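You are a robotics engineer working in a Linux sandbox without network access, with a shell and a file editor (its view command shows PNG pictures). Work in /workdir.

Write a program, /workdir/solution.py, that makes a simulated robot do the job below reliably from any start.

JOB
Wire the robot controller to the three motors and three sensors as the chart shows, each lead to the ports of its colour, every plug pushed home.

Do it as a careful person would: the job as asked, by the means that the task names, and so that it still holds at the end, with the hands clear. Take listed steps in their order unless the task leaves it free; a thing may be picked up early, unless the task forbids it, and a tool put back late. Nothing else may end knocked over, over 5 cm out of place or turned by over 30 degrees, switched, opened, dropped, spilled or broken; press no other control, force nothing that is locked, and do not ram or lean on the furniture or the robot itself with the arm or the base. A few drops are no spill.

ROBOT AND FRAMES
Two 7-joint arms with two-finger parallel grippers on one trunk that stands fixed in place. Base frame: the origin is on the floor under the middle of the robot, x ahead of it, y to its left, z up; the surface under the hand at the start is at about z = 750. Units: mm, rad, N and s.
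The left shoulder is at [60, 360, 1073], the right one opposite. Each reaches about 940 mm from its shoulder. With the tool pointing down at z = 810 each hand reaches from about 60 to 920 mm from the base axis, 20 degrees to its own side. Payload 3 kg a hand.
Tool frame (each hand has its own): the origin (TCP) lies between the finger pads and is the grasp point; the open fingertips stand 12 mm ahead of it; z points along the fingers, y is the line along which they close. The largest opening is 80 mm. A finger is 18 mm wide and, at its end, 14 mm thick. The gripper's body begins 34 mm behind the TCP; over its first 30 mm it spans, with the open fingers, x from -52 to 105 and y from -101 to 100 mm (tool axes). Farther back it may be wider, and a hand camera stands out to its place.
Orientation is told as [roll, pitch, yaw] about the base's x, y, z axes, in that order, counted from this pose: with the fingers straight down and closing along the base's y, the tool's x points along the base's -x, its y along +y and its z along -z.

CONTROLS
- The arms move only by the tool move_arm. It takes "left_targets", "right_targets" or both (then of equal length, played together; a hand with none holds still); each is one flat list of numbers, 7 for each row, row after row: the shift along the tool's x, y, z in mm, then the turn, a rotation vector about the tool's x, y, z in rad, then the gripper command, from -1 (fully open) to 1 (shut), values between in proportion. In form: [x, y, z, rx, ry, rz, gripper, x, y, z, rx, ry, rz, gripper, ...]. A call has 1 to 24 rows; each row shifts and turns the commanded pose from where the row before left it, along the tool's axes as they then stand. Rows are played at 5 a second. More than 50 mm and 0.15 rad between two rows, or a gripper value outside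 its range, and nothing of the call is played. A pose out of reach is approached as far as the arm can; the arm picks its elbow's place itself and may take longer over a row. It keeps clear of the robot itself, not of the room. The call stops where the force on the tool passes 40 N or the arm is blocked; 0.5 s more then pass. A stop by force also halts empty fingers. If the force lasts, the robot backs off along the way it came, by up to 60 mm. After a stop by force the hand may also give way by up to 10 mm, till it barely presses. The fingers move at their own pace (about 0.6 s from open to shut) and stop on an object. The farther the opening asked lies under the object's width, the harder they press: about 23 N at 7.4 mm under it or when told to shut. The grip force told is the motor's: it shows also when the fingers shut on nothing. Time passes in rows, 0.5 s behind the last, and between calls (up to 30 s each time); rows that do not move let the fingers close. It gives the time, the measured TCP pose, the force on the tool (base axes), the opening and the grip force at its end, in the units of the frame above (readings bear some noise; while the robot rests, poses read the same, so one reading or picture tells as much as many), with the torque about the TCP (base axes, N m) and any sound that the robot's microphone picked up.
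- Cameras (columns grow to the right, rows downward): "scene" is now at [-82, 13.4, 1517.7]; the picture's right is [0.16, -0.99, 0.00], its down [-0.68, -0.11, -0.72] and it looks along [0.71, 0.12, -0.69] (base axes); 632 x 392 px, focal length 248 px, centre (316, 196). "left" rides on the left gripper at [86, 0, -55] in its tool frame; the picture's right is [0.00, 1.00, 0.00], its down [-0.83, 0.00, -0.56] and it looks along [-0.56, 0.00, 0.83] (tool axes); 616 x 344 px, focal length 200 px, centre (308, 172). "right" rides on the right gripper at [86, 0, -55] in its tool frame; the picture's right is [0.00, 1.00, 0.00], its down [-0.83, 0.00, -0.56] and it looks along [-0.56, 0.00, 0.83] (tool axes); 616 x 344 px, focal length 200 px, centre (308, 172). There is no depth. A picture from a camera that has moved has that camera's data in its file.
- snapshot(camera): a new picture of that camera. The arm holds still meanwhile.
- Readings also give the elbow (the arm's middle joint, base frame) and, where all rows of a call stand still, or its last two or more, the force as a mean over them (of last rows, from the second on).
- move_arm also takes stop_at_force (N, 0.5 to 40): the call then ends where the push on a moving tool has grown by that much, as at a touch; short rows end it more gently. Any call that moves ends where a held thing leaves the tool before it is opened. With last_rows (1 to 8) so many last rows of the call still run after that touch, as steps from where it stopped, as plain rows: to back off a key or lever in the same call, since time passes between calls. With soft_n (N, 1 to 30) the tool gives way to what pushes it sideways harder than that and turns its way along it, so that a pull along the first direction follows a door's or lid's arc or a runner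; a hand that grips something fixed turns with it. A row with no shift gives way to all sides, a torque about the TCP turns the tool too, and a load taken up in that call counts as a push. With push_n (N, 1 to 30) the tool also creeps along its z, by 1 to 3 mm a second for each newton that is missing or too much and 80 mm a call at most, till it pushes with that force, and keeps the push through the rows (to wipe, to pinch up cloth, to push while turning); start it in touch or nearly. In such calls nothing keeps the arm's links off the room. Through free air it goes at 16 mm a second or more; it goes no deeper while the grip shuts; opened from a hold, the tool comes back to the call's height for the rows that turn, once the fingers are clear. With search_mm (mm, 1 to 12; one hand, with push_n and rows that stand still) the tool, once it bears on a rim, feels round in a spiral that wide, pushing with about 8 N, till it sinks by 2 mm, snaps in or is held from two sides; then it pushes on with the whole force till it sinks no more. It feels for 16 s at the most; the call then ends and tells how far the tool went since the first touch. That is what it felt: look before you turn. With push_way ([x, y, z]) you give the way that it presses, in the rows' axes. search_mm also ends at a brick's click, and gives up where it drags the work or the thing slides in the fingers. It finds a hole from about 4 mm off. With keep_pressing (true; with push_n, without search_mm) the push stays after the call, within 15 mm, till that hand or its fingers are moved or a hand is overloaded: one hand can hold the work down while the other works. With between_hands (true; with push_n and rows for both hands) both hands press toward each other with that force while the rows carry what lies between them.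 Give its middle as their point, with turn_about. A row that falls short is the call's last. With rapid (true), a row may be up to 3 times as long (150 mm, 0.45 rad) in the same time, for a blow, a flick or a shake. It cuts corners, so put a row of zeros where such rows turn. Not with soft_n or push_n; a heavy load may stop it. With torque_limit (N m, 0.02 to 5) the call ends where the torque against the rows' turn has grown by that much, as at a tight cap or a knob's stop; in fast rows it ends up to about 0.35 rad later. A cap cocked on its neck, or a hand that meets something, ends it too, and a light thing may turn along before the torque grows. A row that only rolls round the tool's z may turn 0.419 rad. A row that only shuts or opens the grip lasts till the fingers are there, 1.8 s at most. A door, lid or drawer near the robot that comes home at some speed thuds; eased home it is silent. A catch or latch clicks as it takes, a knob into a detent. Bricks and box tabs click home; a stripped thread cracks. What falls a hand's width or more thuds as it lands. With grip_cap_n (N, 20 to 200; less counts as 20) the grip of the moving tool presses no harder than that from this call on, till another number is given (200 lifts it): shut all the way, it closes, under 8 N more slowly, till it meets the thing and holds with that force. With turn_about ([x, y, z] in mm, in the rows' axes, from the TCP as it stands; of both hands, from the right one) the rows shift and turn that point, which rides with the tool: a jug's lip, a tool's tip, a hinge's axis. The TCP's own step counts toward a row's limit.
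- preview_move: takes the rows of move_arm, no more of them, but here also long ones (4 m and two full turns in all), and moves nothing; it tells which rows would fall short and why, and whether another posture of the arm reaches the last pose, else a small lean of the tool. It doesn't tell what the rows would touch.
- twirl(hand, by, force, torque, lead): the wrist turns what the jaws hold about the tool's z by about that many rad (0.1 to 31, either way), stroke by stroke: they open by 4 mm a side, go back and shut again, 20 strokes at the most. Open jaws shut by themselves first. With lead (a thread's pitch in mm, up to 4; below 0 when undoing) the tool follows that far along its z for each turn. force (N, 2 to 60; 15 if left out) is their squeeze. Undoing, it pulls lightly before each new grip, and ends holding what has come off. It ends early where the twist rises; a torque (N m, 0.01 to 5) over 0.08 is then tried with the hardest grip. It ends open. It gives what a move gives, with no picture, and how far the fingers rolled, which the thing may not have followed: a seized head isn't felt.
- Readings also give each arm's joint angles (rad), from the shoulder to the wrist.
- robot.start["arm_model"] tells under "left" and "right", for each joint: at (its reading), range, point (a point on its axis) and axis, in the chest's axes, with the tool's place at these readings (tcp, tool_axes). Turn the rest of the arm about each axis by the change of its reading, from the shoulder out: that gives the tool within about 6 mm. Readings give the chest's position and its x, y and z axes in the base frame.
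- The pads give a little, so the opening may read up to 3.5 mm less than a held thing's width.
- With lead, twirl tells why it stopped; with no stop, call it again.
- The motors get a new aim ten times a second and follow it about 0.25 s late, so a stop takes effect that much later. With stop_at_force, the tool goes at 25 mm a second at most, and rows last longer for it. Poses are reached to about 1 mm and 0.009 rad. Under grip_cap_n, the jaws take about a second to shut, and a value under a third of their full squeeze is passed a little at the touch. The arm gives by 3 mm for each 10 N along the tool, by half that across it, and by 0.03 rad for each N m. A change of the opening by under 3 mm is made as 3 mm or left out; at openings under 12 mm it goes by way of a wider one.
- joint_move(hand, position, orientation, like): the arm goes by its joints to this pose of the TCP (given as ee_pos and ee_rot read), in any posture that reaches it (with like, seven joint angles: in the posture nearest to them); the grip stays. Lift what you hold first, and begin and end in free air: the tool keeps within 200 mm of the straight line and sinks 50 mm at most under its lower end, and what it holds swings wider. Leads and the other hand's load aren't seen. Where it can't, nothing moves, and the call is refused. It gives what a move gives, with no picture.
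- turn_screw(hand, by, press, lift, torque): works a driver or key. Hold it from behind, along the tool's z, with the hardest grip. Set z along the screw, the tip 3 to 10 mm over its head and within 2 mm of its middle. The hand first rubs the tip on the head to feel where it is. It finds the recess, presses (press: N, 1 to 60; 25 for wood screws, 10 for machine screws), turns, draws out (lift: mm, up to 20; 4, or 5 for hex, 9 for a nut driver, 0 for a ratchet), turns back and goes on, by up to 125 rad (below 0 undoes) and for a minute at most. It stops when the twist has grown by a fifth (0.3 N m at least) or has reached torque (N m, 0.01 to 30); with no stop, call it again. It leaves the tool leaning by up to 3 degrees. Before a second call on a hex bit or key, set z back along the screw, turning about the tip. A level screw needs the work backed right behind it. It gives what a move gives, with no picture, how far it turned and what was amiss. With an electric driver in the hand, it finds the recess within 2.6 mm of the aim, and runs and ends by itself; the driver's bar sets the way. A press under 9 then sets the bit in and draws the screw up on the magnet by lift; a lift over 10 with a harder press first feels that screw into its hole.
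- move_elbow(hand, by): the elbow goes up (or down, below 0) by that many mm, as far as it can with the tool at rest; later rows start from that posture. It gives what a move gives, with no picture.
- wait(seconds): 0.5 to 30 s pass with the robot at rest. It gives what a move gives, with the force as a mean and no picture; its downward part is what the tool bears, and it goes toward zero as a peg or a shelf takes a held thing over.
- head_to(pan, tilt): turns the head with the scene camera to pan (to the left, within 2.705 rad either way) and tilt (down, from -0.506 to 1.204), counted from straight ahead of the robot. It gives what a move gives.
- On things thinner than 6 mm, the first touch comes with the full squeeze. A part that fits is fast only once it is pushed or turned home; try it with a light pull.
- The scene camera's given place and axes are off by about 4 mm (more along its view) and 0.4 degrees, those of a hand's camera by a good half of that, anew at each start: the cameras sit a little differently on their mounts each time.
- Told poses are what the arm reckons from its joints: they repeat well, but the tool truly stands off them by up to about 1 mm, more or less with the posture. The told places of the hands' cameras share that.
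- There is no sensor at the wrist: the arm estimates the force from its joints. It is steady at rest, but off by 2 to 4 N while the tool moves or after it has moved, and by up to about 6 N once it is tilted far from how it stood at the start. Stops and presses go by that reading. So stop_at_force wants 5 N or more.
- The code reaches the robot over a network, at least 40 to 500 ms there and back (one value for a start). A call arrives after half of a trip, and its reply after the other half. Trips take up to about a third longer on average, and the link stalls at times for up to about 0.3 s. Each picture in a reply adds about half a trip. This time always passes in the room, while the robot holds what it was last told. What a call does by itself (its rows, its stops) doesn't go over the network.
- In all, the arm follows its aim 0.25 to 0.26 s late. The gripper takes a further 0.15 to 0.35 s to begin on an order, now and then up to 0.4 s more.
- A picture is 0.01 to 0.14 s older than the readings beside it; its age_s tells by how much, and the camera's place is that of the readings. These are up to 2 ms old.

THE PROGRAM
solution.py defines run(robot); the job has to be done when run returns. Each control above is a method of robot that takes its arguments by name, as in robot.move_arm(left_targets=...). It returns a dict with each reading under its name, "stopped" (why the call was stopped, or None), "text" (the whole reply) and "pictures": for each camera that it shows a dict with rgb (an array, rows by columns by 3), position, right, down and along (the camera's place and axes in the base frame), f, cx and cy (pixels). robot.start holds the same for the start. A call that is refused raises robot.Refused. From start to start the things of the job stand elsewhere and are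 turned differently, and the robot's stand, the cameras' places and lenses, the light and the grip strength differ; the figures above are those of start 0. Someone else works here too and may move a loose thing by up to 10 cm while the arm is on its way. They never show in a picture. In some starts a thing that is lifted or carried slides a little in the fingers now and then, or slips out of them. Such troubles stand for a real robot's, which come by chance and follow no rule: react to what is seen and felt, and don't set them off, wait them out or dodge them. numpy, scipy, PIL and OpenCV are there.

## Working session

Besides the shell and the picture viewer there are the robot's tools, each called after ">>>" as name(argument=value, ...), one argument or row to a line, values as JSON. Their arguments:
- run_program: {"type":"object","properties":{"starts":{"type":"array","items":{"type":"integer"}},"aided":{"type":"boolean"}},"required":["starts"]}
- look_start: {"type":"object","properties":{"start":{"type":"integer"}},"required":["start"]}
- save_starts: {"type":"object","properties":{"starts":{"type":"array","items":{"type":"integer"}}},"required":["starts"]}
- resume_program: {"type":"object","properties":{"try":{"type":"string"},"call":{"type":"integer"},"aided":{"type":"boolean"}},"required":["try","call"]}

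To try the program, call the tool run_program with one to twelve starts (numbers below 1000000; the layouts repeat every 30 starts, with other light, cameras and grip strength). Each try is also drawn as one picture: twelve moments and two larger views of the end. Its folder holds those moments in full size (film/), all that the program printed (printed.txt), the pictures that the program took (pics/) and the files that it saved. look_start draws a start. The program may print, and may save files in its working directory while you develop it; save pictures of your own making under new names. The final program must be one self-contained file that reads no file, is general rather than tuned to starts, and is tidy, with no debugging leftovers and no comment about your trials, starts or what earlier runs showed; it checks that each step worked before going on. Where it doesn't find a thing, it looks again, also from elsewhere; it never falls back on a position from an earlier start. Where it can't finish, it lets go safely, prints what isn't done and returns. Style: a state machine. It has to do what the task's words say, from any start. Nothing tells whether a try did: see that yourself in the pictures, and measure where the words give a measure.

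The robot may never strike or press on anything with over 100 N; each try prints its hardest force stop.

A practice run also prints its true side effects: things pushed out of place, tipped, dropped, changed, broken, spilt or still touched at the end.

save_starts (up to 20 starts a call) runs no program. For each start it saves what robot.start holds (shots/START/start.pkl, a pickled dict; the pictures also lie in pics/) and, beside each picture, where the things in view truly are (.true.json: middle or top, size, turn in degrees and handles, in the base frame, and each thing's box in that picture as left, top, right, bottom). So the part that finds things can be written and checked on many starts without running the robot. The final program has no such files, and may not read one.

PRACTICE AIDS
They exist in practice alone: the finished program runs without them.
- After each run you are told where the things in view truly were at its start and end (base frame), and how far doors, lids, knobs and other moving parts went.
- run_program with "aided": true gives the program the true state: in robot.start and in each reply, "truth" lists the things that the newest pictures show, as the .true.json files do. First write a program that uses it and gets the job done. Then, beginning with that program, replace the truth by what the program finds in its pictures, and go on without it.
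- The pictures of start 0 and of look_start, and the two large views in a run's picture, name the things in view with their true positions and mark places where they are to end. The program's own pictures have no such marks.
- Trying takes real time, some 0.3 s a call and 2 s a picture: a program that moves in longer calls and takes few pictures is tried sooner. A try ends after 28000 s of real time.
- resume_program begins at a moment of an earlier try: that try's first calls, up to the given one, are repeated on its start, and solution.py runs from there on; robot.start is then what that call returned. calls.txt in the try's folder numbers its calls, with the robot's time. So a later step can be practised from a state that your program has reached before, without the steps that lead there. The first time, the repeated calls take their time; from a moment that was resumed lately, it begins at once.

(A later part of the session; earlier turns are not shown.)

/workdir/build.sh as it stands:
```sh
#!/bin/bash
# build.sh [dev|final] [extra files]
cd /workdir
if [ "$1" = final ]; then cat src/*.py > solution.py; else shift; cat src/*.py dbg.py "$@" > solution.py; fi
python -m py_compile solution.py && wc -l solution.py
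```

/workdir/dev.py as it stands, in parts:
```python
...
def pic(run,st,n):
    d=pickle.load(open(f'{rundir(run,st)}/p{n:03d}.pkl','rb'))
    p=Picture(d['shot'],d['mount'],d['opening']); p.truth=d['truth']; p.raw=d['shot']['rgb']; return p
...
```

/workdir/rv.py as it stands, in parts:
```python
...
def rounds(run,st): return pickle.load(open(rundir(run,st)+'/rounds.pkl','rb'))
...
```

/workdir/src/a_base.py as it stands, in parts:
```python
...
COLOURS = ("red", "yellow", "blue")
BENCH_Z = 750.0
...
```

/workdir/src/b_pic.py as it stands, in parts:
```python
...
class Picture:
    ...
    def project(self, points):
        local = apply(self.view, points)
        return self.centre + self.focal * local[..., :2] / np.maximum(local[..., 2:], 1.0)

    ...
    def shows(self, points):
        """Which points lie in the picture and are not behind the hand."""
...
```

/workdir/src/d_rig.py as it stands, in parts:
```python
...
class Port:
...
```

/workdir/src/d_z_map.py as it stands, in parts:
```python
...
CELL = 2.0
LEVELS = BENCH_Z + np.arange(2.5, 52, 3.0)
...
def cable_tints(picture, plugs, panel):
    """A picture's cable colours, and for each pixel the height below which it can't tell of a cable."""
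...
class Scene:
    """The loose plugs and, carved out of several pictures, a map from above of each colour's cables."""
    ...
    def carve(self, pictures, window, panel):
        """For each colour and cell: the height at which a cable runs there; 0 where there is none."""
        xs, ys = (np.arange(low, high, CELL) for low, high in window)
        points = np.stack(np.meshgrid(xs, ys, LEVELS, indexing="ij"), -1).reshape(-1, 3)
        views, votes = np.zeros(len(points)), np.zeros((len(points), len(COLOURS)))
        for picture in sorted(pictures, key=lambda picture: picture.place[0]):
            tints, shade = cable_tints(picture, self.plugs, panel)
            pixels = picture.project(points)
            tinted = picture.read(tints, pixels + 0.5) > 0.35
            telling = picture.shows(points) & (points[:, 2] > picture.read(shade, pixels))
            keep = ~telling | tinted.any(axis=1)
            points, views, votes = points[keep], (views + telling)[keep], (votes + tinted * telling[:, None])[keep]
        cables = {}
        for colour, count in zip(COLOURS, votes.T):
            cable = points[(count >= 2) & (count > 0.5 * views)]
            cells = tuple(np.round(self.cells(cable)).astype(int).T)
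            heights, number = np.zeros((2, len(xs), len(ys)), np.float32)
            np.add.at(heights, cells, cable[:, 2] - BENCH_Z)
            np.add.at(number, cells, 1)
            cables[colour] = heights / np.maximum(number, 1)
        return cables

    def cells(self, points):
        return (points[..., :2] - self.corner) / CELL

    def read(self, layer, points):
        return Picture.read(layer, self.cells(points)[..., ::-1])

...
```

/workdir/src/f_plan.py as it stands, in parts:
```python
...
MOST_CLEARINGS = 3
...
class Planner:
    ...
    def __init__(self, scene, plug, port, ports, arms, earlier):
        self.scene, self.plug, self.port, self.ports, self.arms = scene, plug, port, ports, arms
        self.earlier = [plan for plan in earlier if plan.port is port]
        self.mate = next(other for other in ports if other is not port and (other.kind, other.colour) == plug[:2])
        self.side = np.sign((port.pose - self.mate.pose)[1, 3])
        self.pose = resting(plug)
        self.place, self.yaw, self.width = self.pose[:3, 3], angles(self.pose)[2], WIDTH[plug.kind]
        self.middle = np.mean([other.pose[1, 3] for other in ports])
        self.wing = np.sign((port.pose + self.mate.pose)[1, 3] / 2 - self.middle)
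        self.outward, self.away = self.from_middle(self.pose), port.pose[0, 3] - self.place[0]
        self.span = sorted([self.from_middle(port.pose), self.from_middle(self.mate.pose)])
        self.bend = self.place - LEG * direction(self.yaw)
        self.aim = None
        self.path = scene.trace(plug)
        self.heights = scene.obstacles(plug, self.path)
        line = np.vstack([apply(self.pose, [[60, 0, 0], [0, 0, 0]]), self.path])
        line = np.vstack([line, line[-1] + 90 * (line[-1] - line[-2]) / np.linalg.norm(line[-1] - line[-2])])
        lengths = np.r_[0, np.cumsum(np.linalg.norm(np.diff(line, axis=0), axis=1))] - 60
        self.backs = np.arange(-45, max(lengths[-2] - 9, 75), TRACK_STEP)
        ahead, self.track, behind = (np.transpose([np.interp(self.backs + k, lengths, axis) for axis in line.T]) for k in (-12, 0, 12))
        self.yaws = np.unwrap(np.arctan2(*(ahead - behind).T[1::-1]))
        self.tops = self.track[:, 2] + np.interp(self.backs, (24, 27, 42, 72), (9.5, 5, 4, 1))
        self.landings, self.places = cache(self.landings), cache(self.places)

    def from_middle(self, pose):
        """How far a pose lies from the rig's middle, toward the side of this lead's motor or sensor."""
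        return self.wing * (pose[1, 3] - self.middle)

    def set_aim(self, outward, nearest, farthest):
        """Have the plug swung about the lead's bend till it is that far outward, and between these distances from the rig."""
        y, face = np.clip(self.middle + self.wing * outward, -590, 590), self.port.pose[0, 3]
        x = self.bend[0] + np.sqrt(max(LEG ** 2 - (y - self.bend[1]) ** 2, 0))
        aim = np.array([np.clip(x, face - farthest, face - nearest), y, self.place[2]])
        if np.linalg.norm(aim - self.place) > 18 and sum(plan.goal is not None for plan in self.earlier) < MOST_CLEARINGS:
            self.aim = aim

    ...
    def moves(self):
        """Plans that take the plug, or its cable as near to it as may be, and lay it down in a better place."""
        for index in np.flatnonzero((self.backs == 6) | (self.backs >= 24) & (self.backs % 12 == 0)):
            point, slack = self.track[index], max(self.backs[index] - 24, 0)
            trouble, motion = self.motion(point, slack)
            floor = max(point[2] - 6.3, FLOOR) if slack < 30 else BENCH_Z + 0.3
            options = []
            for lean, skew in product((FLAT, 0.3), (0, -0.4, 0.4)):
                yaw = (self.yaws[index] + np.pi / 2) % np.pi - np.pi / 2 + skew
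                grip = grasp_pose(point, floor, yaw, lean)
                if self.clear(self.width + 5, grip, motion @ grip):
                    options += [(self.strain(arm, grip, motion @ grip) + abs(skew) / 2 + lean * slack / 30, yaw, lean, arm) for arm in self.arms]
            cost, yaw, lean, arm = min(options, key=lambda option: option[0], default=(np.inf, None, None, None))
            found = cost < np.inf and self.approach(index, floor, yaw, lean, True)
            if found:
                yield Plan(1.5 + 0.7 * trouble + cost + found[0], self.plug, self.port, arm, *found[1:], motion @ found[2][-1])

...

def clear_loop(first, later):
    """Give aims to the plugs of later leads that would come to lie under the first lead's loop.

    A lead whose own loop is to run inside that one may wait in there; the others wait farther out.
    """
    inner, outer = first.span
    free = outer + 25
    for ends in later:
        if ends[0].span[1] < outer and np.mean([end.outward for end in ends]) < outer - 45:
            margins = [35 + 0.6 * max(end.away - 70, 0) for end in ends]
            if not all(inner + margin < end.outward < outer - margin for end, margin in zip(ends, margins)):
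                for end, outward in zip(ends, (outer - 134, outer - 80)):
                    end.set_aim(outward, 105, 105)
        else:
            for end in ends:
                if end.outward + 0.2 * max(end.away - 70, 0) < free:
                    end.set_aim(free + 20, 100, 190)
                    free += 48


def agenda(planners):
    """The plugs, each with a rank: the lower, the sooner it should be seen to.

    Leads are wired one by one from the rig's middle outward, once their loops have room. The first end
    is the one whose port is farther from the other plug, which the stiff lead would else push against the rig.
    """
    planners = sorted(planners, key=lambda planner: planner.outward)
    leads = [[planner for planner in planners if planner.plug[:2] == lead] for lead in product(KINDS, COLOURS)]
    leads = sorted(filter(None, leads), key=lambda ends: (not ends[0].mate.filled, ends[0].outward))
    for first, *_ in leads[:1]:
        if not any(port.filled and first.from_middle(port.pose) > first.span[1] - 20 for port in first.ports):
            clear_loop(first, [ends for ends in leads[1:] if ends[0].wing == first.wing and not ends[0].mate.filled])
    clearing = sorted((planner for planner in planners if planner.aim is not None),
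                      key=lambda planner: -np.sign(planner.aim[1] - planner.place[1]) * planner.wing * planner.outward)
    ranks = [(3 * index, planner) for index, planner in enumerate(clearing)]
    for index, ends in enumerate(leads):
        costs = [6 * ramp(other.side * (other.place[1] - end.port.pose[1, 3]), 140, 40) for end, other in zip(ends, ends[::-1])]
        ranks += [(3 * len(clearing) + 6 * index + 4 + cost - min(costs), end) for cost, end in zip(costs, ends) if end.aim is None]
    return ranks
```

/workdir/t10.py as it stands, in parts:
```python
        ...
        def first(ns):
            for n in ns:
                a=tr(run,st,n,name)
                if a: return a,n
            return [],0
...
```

```bash
cd /workdir; cat src/b_pic.py src/c_plug.py
```

```text
# ---------------------------------------------------------------- pictures

MOUNT = frame([85.6, 0, -54.8], np.array([[0, 1, 0], [-0.8275, 0, -0.5615], [-0.5615, 0, 0.8275]]).T)
BENCH_RGB = np.array([0.6, 1.0, 0.85])


def likeness(rgb, tint):
    """From 0 to 1: how much balanced pixels look like that tint (a colour, bench, lead, metal or black)."""
    r, g, b = rgb[..., 0], rgb[..., 1], rgb[..., 2]
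    top = np.maximum(np.maximum(r, g), b)
    scale = top + 0.1
    if tint == "red":
        return ramp((r - np.maximum(g, b)) / scale, 0.12, 0.4)
    if tint == "yellow":
        return ramp(np.minimum(g - b, 2.5 * (r - 0.8 * g)) / scale, 0.2, 0.45) * ramp(g / scale, 0.45, 0.6)
    if tint == "blue":
        return ramp(np.minimum(b - g, 2.5 * (g - r)) / scale, 0.08, 0.3)
    if tint == "bench":
        return ramp(np.minimum(g - r, 4 * (g - 0.9 * b)) / scale, 0.12, 0.25) * ramp((g - b) / scale, 0.35, 0.25)
    if tint == "lead":
        return np.max([likeness(rgb, colour) for colour in COLOURS], axis=0)
    if tint == "metal":
        return 1 - np.maximum(likeness(rgb, "lead"), likeness(rgb, "bench"))
    spread = (top - np.minimum(np.minimum(r, g), b)) / scale
    return ramp(top, 0.85, 0.55) * ramp(spread, 0.36, 0.22)


def finger_parts(opening):
    """Convex pieces of the two fingers, in the tool frame."""
    parts = []
    for side in (-1, 1):
        def span(near, far):
            return side * (opening / 2 + near), side * (opening / 2 + far)
        waist, knee = box((-9, 9), span(10, 16), [-7]), box((-10.5, 10.5), span(14, 28), [-24])
        parts += [box((-9, 9), span(0, 15), (-7, 12)), np.vstack([waist, knee]),
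                  np.vstack([knee, box((-11, 11), span(13, 28), [-40])])]
    return parts


class Picture:
    """A picture of a hand's camera, its colours balanced on the bench top."""

    def __init__(self, shot, mount, opening):
        told = frame(shot["position"], np.array([shot["right"], shot["down"], shot["along"]], float).T)
        self.tool = told @ invert(MOUNT)
        self.opening = opening
        self.focal = shot["f"]
        self.centre = np.array([shot["cx"], shot["cy"]]) - 0.5
        rgb = np.asarray(shot["rgb"], np.float32)[..., :3]
        r, g, b = rgb[..., 0], rgb[..., 1], rgb[..., 2]
        green = (g > 1.25 * r) & (g > 0.98 * b) & (g > 30)
        bench = np.median(rgb[green], axis=0) if green.sum() > 500 else 125 * BENCH_RGB
        self.rgb = rgb * (BENCH_RGB / bench).astype(np.float32)
        self.maps = {}
        self.set_mount(mount)

    def set_mount(self, mount):
        self.pose = self.tool @ mount
        self.view = invert(self.pose)
        self.place = self.pose[:3, 3]
        hidden = np.zeros(self.rgb.shape[:2], np.uint8)
        for part in finger_parts(self.opening) + [box((-2, 19), (-100, 100), [-42, -50])]:
            corners = self.project(apply(self.tool, part))
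            cv2.fillConvexPoly(hidden, cv2.convexHull(np.round(corners).astype(np.int32)), 1)
        self.hidden = cv2.dilate(hidden, np.ones((5, 5), np.uint8))

    def project(self, points):
        local = apply(self.view, points)
        return self.centre + self.focal * local[..., :2] / np.maximum(local[..., 2:], 1.0)

    @staticmethod
    def read(image, pixels):
        flat = np.asarray(pixels, np.float32).reshape(-1, 2)
        grid = np.pad(flat, ((0, -len(flat) % 256), (0, 0))).reshape(-1, 256, 2)
        values = cv2.remap(image, grid, None, cv2.INTER_LINEAR, borderMode=cv2.BORDER_REPLICATE)
        return values.reshape((-1,) + image.shape[2:])[:len(flat)].reshape(pixels.shape[:-1] + image.shape[2:])

    def tint(self, name):
        if name not in self.maps:
            self.maps[name] = likeness(self.rgb, name).astype(np.float32)
        return self.maps[name]

    def shows(self, points):
        """Which points lie in the picture and are not behind the hand."""
        pixels = self.project(points)
        size = np.array(self.rgb.shape[1::-1])
        inside = np.all((pixels > 2) & (pixels < size - 3), axis=-1)
        local = apply(invert(self.tool), points)
        between = (np.abs(local[..., 1]) < self.opening / 2 + 1.5) & (local[..., 2] > -15) & (local[..., 0] > -60)
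        return inside & (between | (self.read(self.hidden, pixels) == 0))

    def amount(self, name, points):
        return self.read(self.tint(name), self.project(points))


# ---------------------------------------------------------------- fitting shapes to edges

Part = namedtuple("Part", "points tint")
Fit = namedtuple("Fit", "pose support")
STEP_PX = 0.5
CONTRAST = {"red": (1, -1, 0), "yellow": (0, 1, -1), "blue": (-1, 0, 1)}


def hull_of(picture, points):
    """Indices and pixels of the outline's corners, and the outward normal of each side."""
    pixels = picture.project(points)
    order = cv2.convexHull(pixels.astype(np.float32), returnPoints=False).ravel()
    corners = pixels[order]
    sides = np.roll(corners, -1, axis=0) - corners
    lengths = np.maximum(np.linalg.norm(sides, axis=1), 1e-9)
    return order, corners, np.c_[sides[:, 1], -sides[:, 0]] / lengths[:, None], lengths


def depth_inside(hull, pixels):
    _, corners, normals, _ = hull
    return -np.max(np.einsum("nkc,kc->nk", pixels[:, None] - corners, normals), axis=1)


def outline(shape, pose, picture):
    """For each tinted part: visible points of its outline (shape frame) and their normals."""
    hulls = [hull_of(picture, apply(pose, part.points)) for part in shape]
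    eye = apply(invert(pose), picture.place)
    gaps = [max(part.points[:, 0].min() - eye[0], eye[0] - part.points[:, 0].max()) for part in shape]
    for part, (order, _, normals, lengths), gap in zip(shape, hulls, gaps):
        if part.tint is None:
            continue
        ends = np.r_[0, np.cumsum(lengths)]
        along = np.linspace(0, ends[-1], int(np.clip(ends[-1] / 1.5, 12, 90)), endpoint=False)
        side = np.searchsorted(ends, along, "right") - 1
        share = ((along - ends[side]) / lengths[side])[:, None]
        points = part.points[order[side]] * (1 - share) + part.points[np.roll(order, -1)[side]] * share
        world = apply(pose, points)
        keep = picture.shows(world)
        for hull, other_gap in zip(hulls, gaps):
            if other_gap < gap:
                keep &= depth_inside(hull, picture.project(world)) < -0.7
        if keep.any():
            yield points[keep], normals[side][keep], part.tint


def find_edges(picture, pixels, normals, tint, reach):
    """How far along each normal the tint ends (px), and how clearly."""
    offsets = np.arange(-reach - 3, reach + 3.01, STEP_PX)
    profile = picture.read(picture.rgb, pixels[:, None] + offsets[:, None] * normals[:, None])
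    change = gaussian_filter1d(profile, 1.3, axis=1, order=1)
    slope = np.maximum(-change @ CONTRAST[tint], 0) if tint in CONTRAST else np.linalg.norm(change, axis=2)
    inside = uniform_filter1d(likeness(profile, tint), 3, axis=1)
    drop = np.roll(inside, 4, axis=1) - np.roll(inside, -4, axis=1)
    peak = (slope >= np.roll(slope, 1, axis=1)) & (slope > np.roll(slope, -1, axis=1)) & (np.abs(offsets) <= reach)
    score = peak * np.maximum(drop, 0) * np.sqrt(slope / slope.max(axis=1, keepdims=True).clip(1e-6))
    best = np.argmax(score * (1 - 0.4 * (offsets / (reach + 3)) ** 2), axis=1)
    rows = np.arange(len(pixels))
    before, at, after = (slope[rows, (best + k) % len(offsets)] for k in (-1, 0, 1))
    fine = 0.5 * (before - after) / np.minimum(before - 2 * at + after, -1e-9)
    return offsets[best] + STEP_PX * np.clip(fine, -1, 1), ramp(score[rows, best], 0.15, 0.5)


def fit(shape, start, pictures, spread, reaches=(5, 4, 3, 2, 2), trace=outline, prior=None):
    """Refine a shape's pose on the edges in the pictures.

    spread: how far the pose may lie off the prior, along and about the shape's own axes.
    The support of the result is the share of its outline that lies on an edge.
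    """
    pose, support = start, 0.0
    back = invert(start if prior is None else prior)
    stiffness = np.diag(1 / np.square(spread, dtype=float))
    for reach in reaches:
        slopes, misses, weights = [], [], []
        for picture in pictures:
            for points, normals, tint in trace(shape, pose, picture):
                world = apply(pose, points)
                miss, weight = find_edges(picture, picture.project(world), normals, tint, reach)
                local = apply(picture.view, world)
                pull = np.c_[normals, -np.sum(normals * local[:, :2], axis=1) / local[:, 2]]
                pull = (pull * picture.focal / local[:, 2:]) @ (picture.view @ pose)[:3, :3]
                slopes.append(np.c_[pull, np.cross(points, pull)])
                misses.append(miss)
                weights.append(weight)
        if not slopes:
            return Fit(pose, 0.0)
        slope, miss, weight = np.vstack(slopes), np.concatenate(misses), np.concatenate(weights)
        step, off = np.zeros(6), untwist(back @ pose)
        for width in np.linspace(reach, reach / 4, 5):
            trust = weight / (1 + ((miss - slope @ step) / width) ** 2) ** 2
            step = np.linalg.solve(slope.T @ (slope * trust[:, None]) + stiffness,
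                                   slope.T @ (trust * miss) - stiffness @ off)
        pose = pose @ twist(step)
        support = float(np.mean(weight * (np.abs(miss - slope @ step) < 1.0)))
    return Fit(pose, support)


# ---------------------------------------------------------------- the hand cameras' true mounts

PAD_EDGES = np.array([[[-9.68, 0.52, -4.64], [-9.81, 7.41, -4.75]], [[-8.5, 7.95, -5.78], [8.5, 7.97, -5.79]],
                      [[8.94, 9.41, -6.49], [8.73, 9.38, 11.0]], [[8.34, 8.83, 10.23], [7.67, 1.51, 10.58]]])


def pad_outline(_, pose, picture):
    """The straight edges of the black finger pads, in the tool frame."""
    for side, (first, last) in product((-1, 1), PAD_EDGES):
        points = (np.linspace(first, last, 14)[2:-2] + [0, picture.opening / 2, 0]) * [1, side, 1]
        pixels = picture.project(apply(pose, points))
        along = (pixels[-1] - pixels[0]) / np.linalg.norm(pixels[-1] - pixels[0])
        yield points, np.tile(side * np.array([-along[1], along[0]]), (len(points), 1)), "black"


def find_mount(picture):
    """The camera's pose on the hand, from where the finger pads show."""
    tries = [fit(None, picture.tool @ frame(MOUNT[:3, :3] @ [right, down, 0]), [picture],
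                 [3, 3, 3, 0.004, 0.004, 0.004], (8, 6, 4, 3, 2, 2), pad_outline, picture.tool)
             for right, down in product((-3, 0, 3), repeat=2)]
    best = max(tries, key=lambda result: result.support)
    return Fit(invert(best.pose) @ picture.pose, best.support)




# ---------------------------------------------------------------- plugs

KINDS = ("motor", "sensor")
PLUG_Z = BENCH_Z + 7.5
NOSE = 25.5
WIDTH = {"motor": 18.0, "sensor": 15.0}
BODY = {"motor": (-12.5, 15.5), "sensor": (-13.0, 5.2)}
HEADINGS = np.linspace(0, 2 * np.pi, 30, endpoint=False)
SURE_SCORE = 0.38
Plug = namedtuple("Plug", "kind colour pose score")


def turned(*sections):
    """Points of a round part, from (place along the axis, radius) pairs."""
    around = np.linspace(0, 2 * np.pi, 20, endpoint=False)
    return np.array([[x, radius * np.cos(a), radius * np.sin(a)] for x, radius in sections for a in around])


def squared(*sections):
    """Points of a square part, from (place along the axis, width, height, chamfer) sections."""
    return np.vstack([box([x], (cut_y - wide / 2, wide / 2 - cut_y), (cut_z - high / 2, high / 2 - cut_z))
                      for x, wide, high, chamfer in sections for cut_y, cut_z in ((0, chamfer), (chamfer, 0))])


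def plug_shape(kind, colour):
    """Cable end, black boot, coloured body and nose."""
    back, front = BODY[kind]
    tail = [Part(turned((back - 26, 2.5), (back - 12, 2.5)), None), Part(turned((back - 12, 3), (back, 4.7)), "black")]
    if kind == "motor":
        body = squared((back, 14.6, 11.6, 0.6), (back + 1.7, 18, 15, 1.6), (front - 0.8, 18, 15, 1.6), (front, 16.4, 13.4, 1.1))
        return tail + [Part(body, colour), Part(squared((front, 11.5, 7.5, 0.5), (NOSE, 11.5, 7.5, 0.5)), "black")]
    return tail + [Part(turned((back, 5.7), (back + 2.1, 7.5), (front, 7.5)), colour),
                   Part(turned((front, 7.5), (15.2, 7.5)), "metal"), Part(turned((15.2, 4.5), (NOSE, 4.5)), "metal")]


def rough_score(picture, kind, colour, poses):
    """How well lying plugs at these poses agree with the picture, judged on a few points. Other leads may cover some."""
    def mean(tint, points, doubt=0.5):
        image = picture.tint(tint) + doubt * (picture.tint("lead") - picture.tint(colour))
        pixels = picture.project(points @ poses[:, :3, :3].transpose(0, 2, 1) + poses[:, None, :3, 3])
        return picture.read(image, pixels).mean(axis=1)

    back, front = BODY[kind]
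    side = WIDTH[kind] / 2
    body = mean(colour, box(np.linspace(back + 2, front - 2, 5), (3 - side, 0, side - 3), [3]))
    beside = mean(colour, box(np.linspace(back, front, 4), (-side - 4, side + 4), [0]), 0)
    boot = mean("black", box((-21, -18, -15.5), [0], [1]))
    cable = mean(colour, box((-28, -32, -36), [0], [0]))
    ahead = box((front + 5, front + 8), (-3, 0, 3), [3])
    nose = mean("black" if kind == "motor" else "metal", ahead) - mean(colour, ahead, 0)
    return 3 * body - beside + boot + cable + 0.7 * nose


def fill(picture, shape, pose, colour):
    """The share of the parts' visible area that has their tint, more than made up for where other leads
    hide it, since they hide edges too. None when little of the body shows."""
    hulls = [hull_of(picture, apply(pose, part.points)) for part in shape]
    shares = []
    for part, hull in zip(shape, hulls):
        low, high = part.points.min(axis=0), part.points.max(axis=0)
        points = apply(pose, box(*(np.linspace(a, b, 7)[1:-1] for a, b in zip(low, high))))
        pixels = picture.project(points)
        keep = picture.shows(points) & (depth_inside(hull, pixels) > 0.7)
        if part.tint in COLOURS and keep.mean() < 0.4:
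            return None
        for other in hulls:
            if other is not hull:
                keep &= depth_inside(other, pixels) < 0
        if part.tint and keep.sum() >= 6:
            covered = picture.amount("lead", points[keep]).mean() - picture.amount(colour, points[keep]).mean()
            found = picture.amount(part.tint, points[keep]).mean() / (1 - 0.85 * min(covered, 0.5)) ** 2
            shares += [found] * (3 if part.tint in COLOURS else 1)
    return float(np.mean(shares)) if shares else None


def fit_plug(kind, colour, start, pictures, spread, reaches=(4, 3, 2, 2)):
    shape = plug_shape(kind, colour)
    pose, support = fit(shape, start, pictures, spread, reaches)
    fills = [share for share in (fill(picture, shape, pose, colour) for picture in pictures) if share is not None]
    return Plug(kind, colour, pose, support * np.mean(fills) if fills else 0.0)


def thick_spots(picture, colour, window, least=0.7):
    """Places at plug height where the colour is too broad for a cable."""
    (near, far), (right, left) = window
    grid = np.stack(np.meshgrid(np.arange(near, far, 2.0), np.arange(right, left, 2.0), [PLUG_Z], indexing="ij"), -1)[:, :, 0]
    away = np.linalg.norm(grid - picture.place, axis=-1)
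    seen = picture.shows(grid) & (away < 3.2 * (picture.place[2] - PLUG_Z))
    broad = cv2.GaussianBlur(picture.amount(colour, grid) * seen, None, 2.2)
    peaks = (broad > least) & (broad >= cv2.dilate(broad, np.ones((7, 7), np.uint8)))
    return grid[peaks]


def distinct(plugs, least):
    """The plugs of at least that score, and of those at one place only the best."""
    kept = []
    for plug in sorted(plugs, key=lambda plug: -plug.score):
        if plug.score > least and all(distance(plug.pose, other.pose) > 13 for other in kept):
            kept.append(plug)
    return kept


def every_pose(places, turns):
    poses = np.repeat([frame(turn=turn) for turn in turns], len(places), axis=0)
    poses[:, :3, 3] = np.tile(places, (len(turns), 1))
    return poses


def find_plugs(picture, window):
    """The plugs that lie on the bench within the window (x range, y range)."""
    turns = [euler(yaw=yaw) for yaw in HEADINGS]
    found = []
    for colour in COLOURS:
        for spot in thick_spots(picture, colour, window):
            poses = every_pose(spot + box((-6, -3, 0, 3, 6), (-6, -3, 0, 3, 6), [0]), turns)
            for kind in KINDS:
                scores = rough_score(picture, kind, colour, poses)
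                if scores.max() > 3.4:
                    found.append(fit_plug(kind, colour, poses[scores.argmax()], [picture], [4, 4, 1.5, 0.1, 0.05, 0.2]))
    return distinct(found, 0.2)


def nearest_views(pictures, pose, count=3):
    """The pictures that show a plug at this pose from nearest by."""
    axis = apply(pose, box((-20, -10, 0, 10), [0], [0]))
    showing = [picture for picture in pictures if picture.shows(axis).all()]
    return sorted(showing, key=lambda picture: np.linalg.norm(picture.place - pose[:3, 3]))[:count]


def settle_plug(kind, colour, start, views):
    """Fit a plug to several pictures. A square one may lie rolled, though flat is likelier."""
    tries = []
    for roll in (0, 0.5, -0.5, np.pi / 2) if kind == "motor" else (0,):
        tries.append(fit_plug(kind, colour, start @ frame(turn=euler(roll)), views, [4, 4, 3, 0.15, 0.15, 0.15]))
        if tries[0].score > 0.62:
            break
    return max(tries, key=lambda result: result.score + 0.05 * (result is tries[0]))


def sight_line(picture, place, rises):
    """The points at these heights over a place that the picture shows in the same spot."""
    return place + np.outer(rises, (picture.place - place) / (picture.place - place)[2])


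def gather_plugs(pictures, window):
    """The loose plugs found in any of the pictures; the other pictures tell how high each lies."""
    found = [(plug, picture) for picture in pictures for plug in find_plugs(picture, window)]
    plugs, tried = [], []
    for plug, picture in sorted(found, key=lambda pair: -pair[0].score):
        if not any(other[:2] == plug[:2] and distance(other.pose, plug.pose) < 8 for other in tried):
            tried.append(plug)
            views = nearest_views(pictures, plug.pose)
            poses = np.array([frame(place, plug.pose[:3, :3]) for place in sight_line(picture, plug.pose[:3, 3], range(0, 42, 3))])
            scores = sum((rough_score(view, *plug[:2], poses) for view in views), -0.02 * np.arange(len(poses)))
            plugs.append(settle_plug(*plug[:2], poses[scores.argmax()], views))
    return distinct(plugs, 0.25)


def hunt_plugs(kind, colour, pictures, window, known):
    """A slow search, away from the known plugs, for plugs that lie tilted or half hidden."""
    turns = [euler(0, pitch, yaw) for yaw in HEADINGS for pitch in (0, 0.3, -0.3)]
    taken, plugs = [plug.pose[:3, 3] for plug in known], []
    for picture in pictures:
        for spot in thick_spots(picture, colour, window, 0.6):
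            line = sight_line(picture, spot, range(0, 25, 4))
            if all(np.linalg.norm(line - place, axis=1).min() > 12 for place in taken):
                poses = every_pose((line[:, None] + box((-4, 0, 4), (-4, 0, 4), [0])).reshape(-1, 3), turns)
                views = nearest_views(pictures, frame(spot), 4) or [picture]
                scores = np.mean([rough_score(view, kind, colour, poses) for view in views], axis=0)
                taken.append(poses[scores.argmax(), :3, 3])
                if scores.max() > 2.8:
                    plugs.append(settle_plug(kind, colour, poses[scores.argmax()], views))
    return plugs
```

```bash
cd /workdir; python - <<'E'
p='src/d_z_map.py'; s=open(p).read()
old=s[s.index('        xs, ys = (np.arange(low, high, CELL)'):s.index('    def cells(self')]
new='''        cells = np.stack(np.meshgrid(*(np.arange(low, high, CELL) for low, high in window), [0.0], indexing="ij"), -1)[:, :, 0]
        pictures = [(picture, *cable_tints(picture, self.plugs, panel)) for picture in sorted(pictures, key=lambda picture: picture.place[0])]
        heights, number = np.zeros((2, len(COLOURS), *cells.shape[:2]), np.float32)
        for level in LEVELS:
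            points = cells.reshape(-1, 3) + [0, 0, level]
            views, votes = np.zeros(len(points)), np.zeros((len(points), len(COLOURS)))
            for picture, tints, shade in pictures:
                pixels = picture.project(points)
                tinted = picture.read(tints, pixels + 0.5) > 0.35
                telling = picture.shows(points) & (level > picture.read(shade, pixels))
                keep = ~telling | tinted.any(axis=1)
                points, views, votes = points[keep], (views + telling)[keep], (votes + tinted * telling[:, None])[keep]
            found, colours = np.nonzero((votes >= 2) & (votes > 0.5 * views[:, None]))
            index = (colours, *np.round(self.cells(points[found])).astype(int).T)
            heights[index] += level - BENCH_Z
            number[index] += 1
        return dict(zip(COLOURS, heights / np.maximum(number, 1)))

'''
s=s.replace(old,new); open(p,'w').write(s)

p='src/b_pic.py'; s=open(p).read()
s=s.replace('''        grid = np.pad(flat, ((0, -len(flat) % 256), (0, 0))).reshape(-1, 256, 2)''','''        grid = np.pad(flat, ((0, 256 - len(flat) % 256), (0, 0))).reshape(-1, 256, 2)''')
open(p,'w').write(s)

p='src/f_plan.py'; s=open(p).read()
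old=s[s.index('def clear_loop'):s.index('def agenda')]
new='''def clear_loop(first, later):
    """Give aims farther outward to the plugs of later leads that would come to lie under or in the first lead's loop."""
    free = first.span + 25
    for planner in later:
        if planner.outward + 0.2 * max(planner.away - 70, 0) < free:
            planner.set_aim(free + 20)
            free += 48


'''
s=s.replace(old,new)
old=s[s.index("        if not any(port.filled and first.from_middle"):s.index("    ranks = [(3 * index")]
new='''        if not any(port.filled and first.from_middle(port.pose) > first.span - 20 for port in first.ports):
            clear_loop(first, [end for ends in leads[1:] for end in ends if end.wing == first.wing and not end.mate.filled])
    clearing = [end for ends in leads for end in ends if end.aim is not None][::-1]
'''
s=s.replace(old,new)
s=s.replace("self.span = sorted([self.from_middle(port.pose), self.from_middle(self.mate.pose)])","self.span = max(self.from_middle(port.pose), self.from_middle(self.mate.pose))")
s=s.replace('''    def set_aim(self, outward, nearest, farthest):
        """Have the plug swung about the lead's bend till it is that far outward, and between these distances from the rig."""''','''    def set_aim(self, outward):
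        """Have the plug swung about the lead's bend till it is that far outward, neither at the rig's foot nor near the bench's edge."""''')
s=s.replace("np.clip(x, face - farthest, face - nearest)","np.clip(x, face - 190, face - 100)")
s=s.replace('''        aim = np.array([np.clip(x, face - 190, face - 100), y, self.place[2]])
        if np.linalg.norm(aim - self.place) > 18 and sum(plan.goal is not None for plan in self.earlier) < MOST_CLEARINGS:
            self.aim = aim
''','''        if sum(plan.goal is not None for plan in self.earlier) < MOST_CLEARINGS:
            self.aim = np.array([np.clip(x, face - 190, face - 100), y, self.place[2]])
''')
s=s.replace("else BENCH_Z + 0.3","else BENCH_Z + 0.7")
open(p,'w').write(s)
E
cat > t24.py <<'E'
import resource,time
from dev import *
from t14 import arms
from rv import rounds
r=rounds('27','77')[-1]
ports=[Port(*p,filled=f,home=f) for p,f in zip(r['ports'],r['filled'])]
P=[pic('27','77',n) for n in r['pics']]; t=time.time()
S=Scene(P,ports); print(time.time()-t,resource.getrusage(0).ru_maxrss/1e3)
g={}; exec(''.join(open(f).read() for f in sorted(glob.glob('old/src_027/*.py'))),g); t=time.time()
S2=g['Scene'](P,ports); print(time.time()-t,resource.getrusage(0).ru_maxrss/1e3,[np.abs(S.cables[c]-S2.cables[c]).max() for c in COLOURS])
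E
python t24.py; python t22.py 26:43:0 26:50:0 26:51:0 26:52:0 26:53:0 26:54:0 26:56:0 26:57:0 26:59:0 26:70:0 26:74:0 26:79:0 -h 560 -z 0.7 -c 2 -d 300
```

```text
11.151716470718384 269.352
8.464924812316895 488.932 [np.float32(0.0), np.float32(0.0), np.float32(0.0)]
43 0 13.0s rmD:0/1.6M rmC:3/3.9M ymD:6/3.7M ymC:9/2.5M bmD:16/0.0 bsD:0/3.5~M bsC:3/4.7~M ysD:6/1.7M ysC:9/2.9M rsD:16/0.0
50 0 10.1s rmD:0/1.6M rmC:3/2.9M ymD:6/5.1M ymC:9/4.9~M bmD:16/0.0 bsD:0/1.7M bsC:3/2.8M ysD:6/3.7M ysC:9/6.3M rsD:16/0.0
51 0 7.2s bsD:0/1.9M bsC:3/3.6~M ysD:6/1.7M ysC:9/2.7M rsD:16/0.0 bmD:4/0.0
52 0 14.4s bsD:0/1.7M bsC:3/2.6M ysD:6/3.7~M ysC:9/6.0~M rsD:16/0.0 rmD:0/1.6M rmC:3/2.4M ymD:6/3.9M ymC:9/5.0M bmD:16/0.0
53 0 8.1s bsD:0/1.7M bsC:3/3.1M ysD:6/2.0M ysC:9/4.8M rsD:16/0.0 ymD:0/2.1M ymC:3/2.5M bmC:10/0.1 bmD:10/0.3~
54 0 11.0s bsD:0/1.7M bsC:3/2.7M ysD:6/3.3M ysC:9/5.9M rsD:16/1.0~ rmD:0/1.6M rmC:3/3.3M ymD:6/2.9M ymC:9/4.0M bmC:16/0.0
56 0 10.7s bsD:0/1.7M bsC:3/3.1M ysD:6/3.9M ysC:9/4.6M rsD:16/0.0 ymD:0/2.4M ymC:3/3.3M bmD:10/0.0
57 0 12.0s bsD:0/1.7M bsC:3/2.4M ysD:6/3.4M ysC:9/5.1M rsD:16/0.0 rmD:0/1.6M rmC:3/4.1~M ymD:6/1.6M ymC:9/3.2M bmD:16/0.0
59 0 10.9s bsD:0/1.7M bsC:3/2.4M ysD:6/2.5M ysC:9/3.9M rsD:16/0.1 ymD:0/4.6~M ymC:3/4.0M bmD:10/0.0
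70 0 12.7s bsD:0/1.7M bsC:3/2.5M ysD:6/3.7M ysC:9/5.1M rsD:16/0.2 rmD:0/1.6M rmC:3/4.7~M ymD:6/1.6M ymC:9/3.0M bmC:16/0.0
74 0 7.3s ymD:0/2.3M ymC:3/3.2M bmD:10/0.0 bsD:0/1.7M bsC:3/2.7M ysD:6/3.1M ysC:9/5.2M rsD:16/0.0
79 0 10.1s rmD:0/1.6M rmC:3/2.9M ymD:6/4.6M ymC:9/3.1M bmD:16/0.0 bsD:0/1.7M bsC:3/2.3M ysD:6/3.8M ysC:9/5.0~M rsD:16/0.0
```

```bash
cd /workdir; ./build.sh dev; cp -r src old/src_028; rm -rf runs/01[0-9]_start*/p[0-9]*.pkl runs/02[0-4]_start*/p[0-9]*.pkl; du -sh runs
```

```text
1593 solution.py
12G	runs
```

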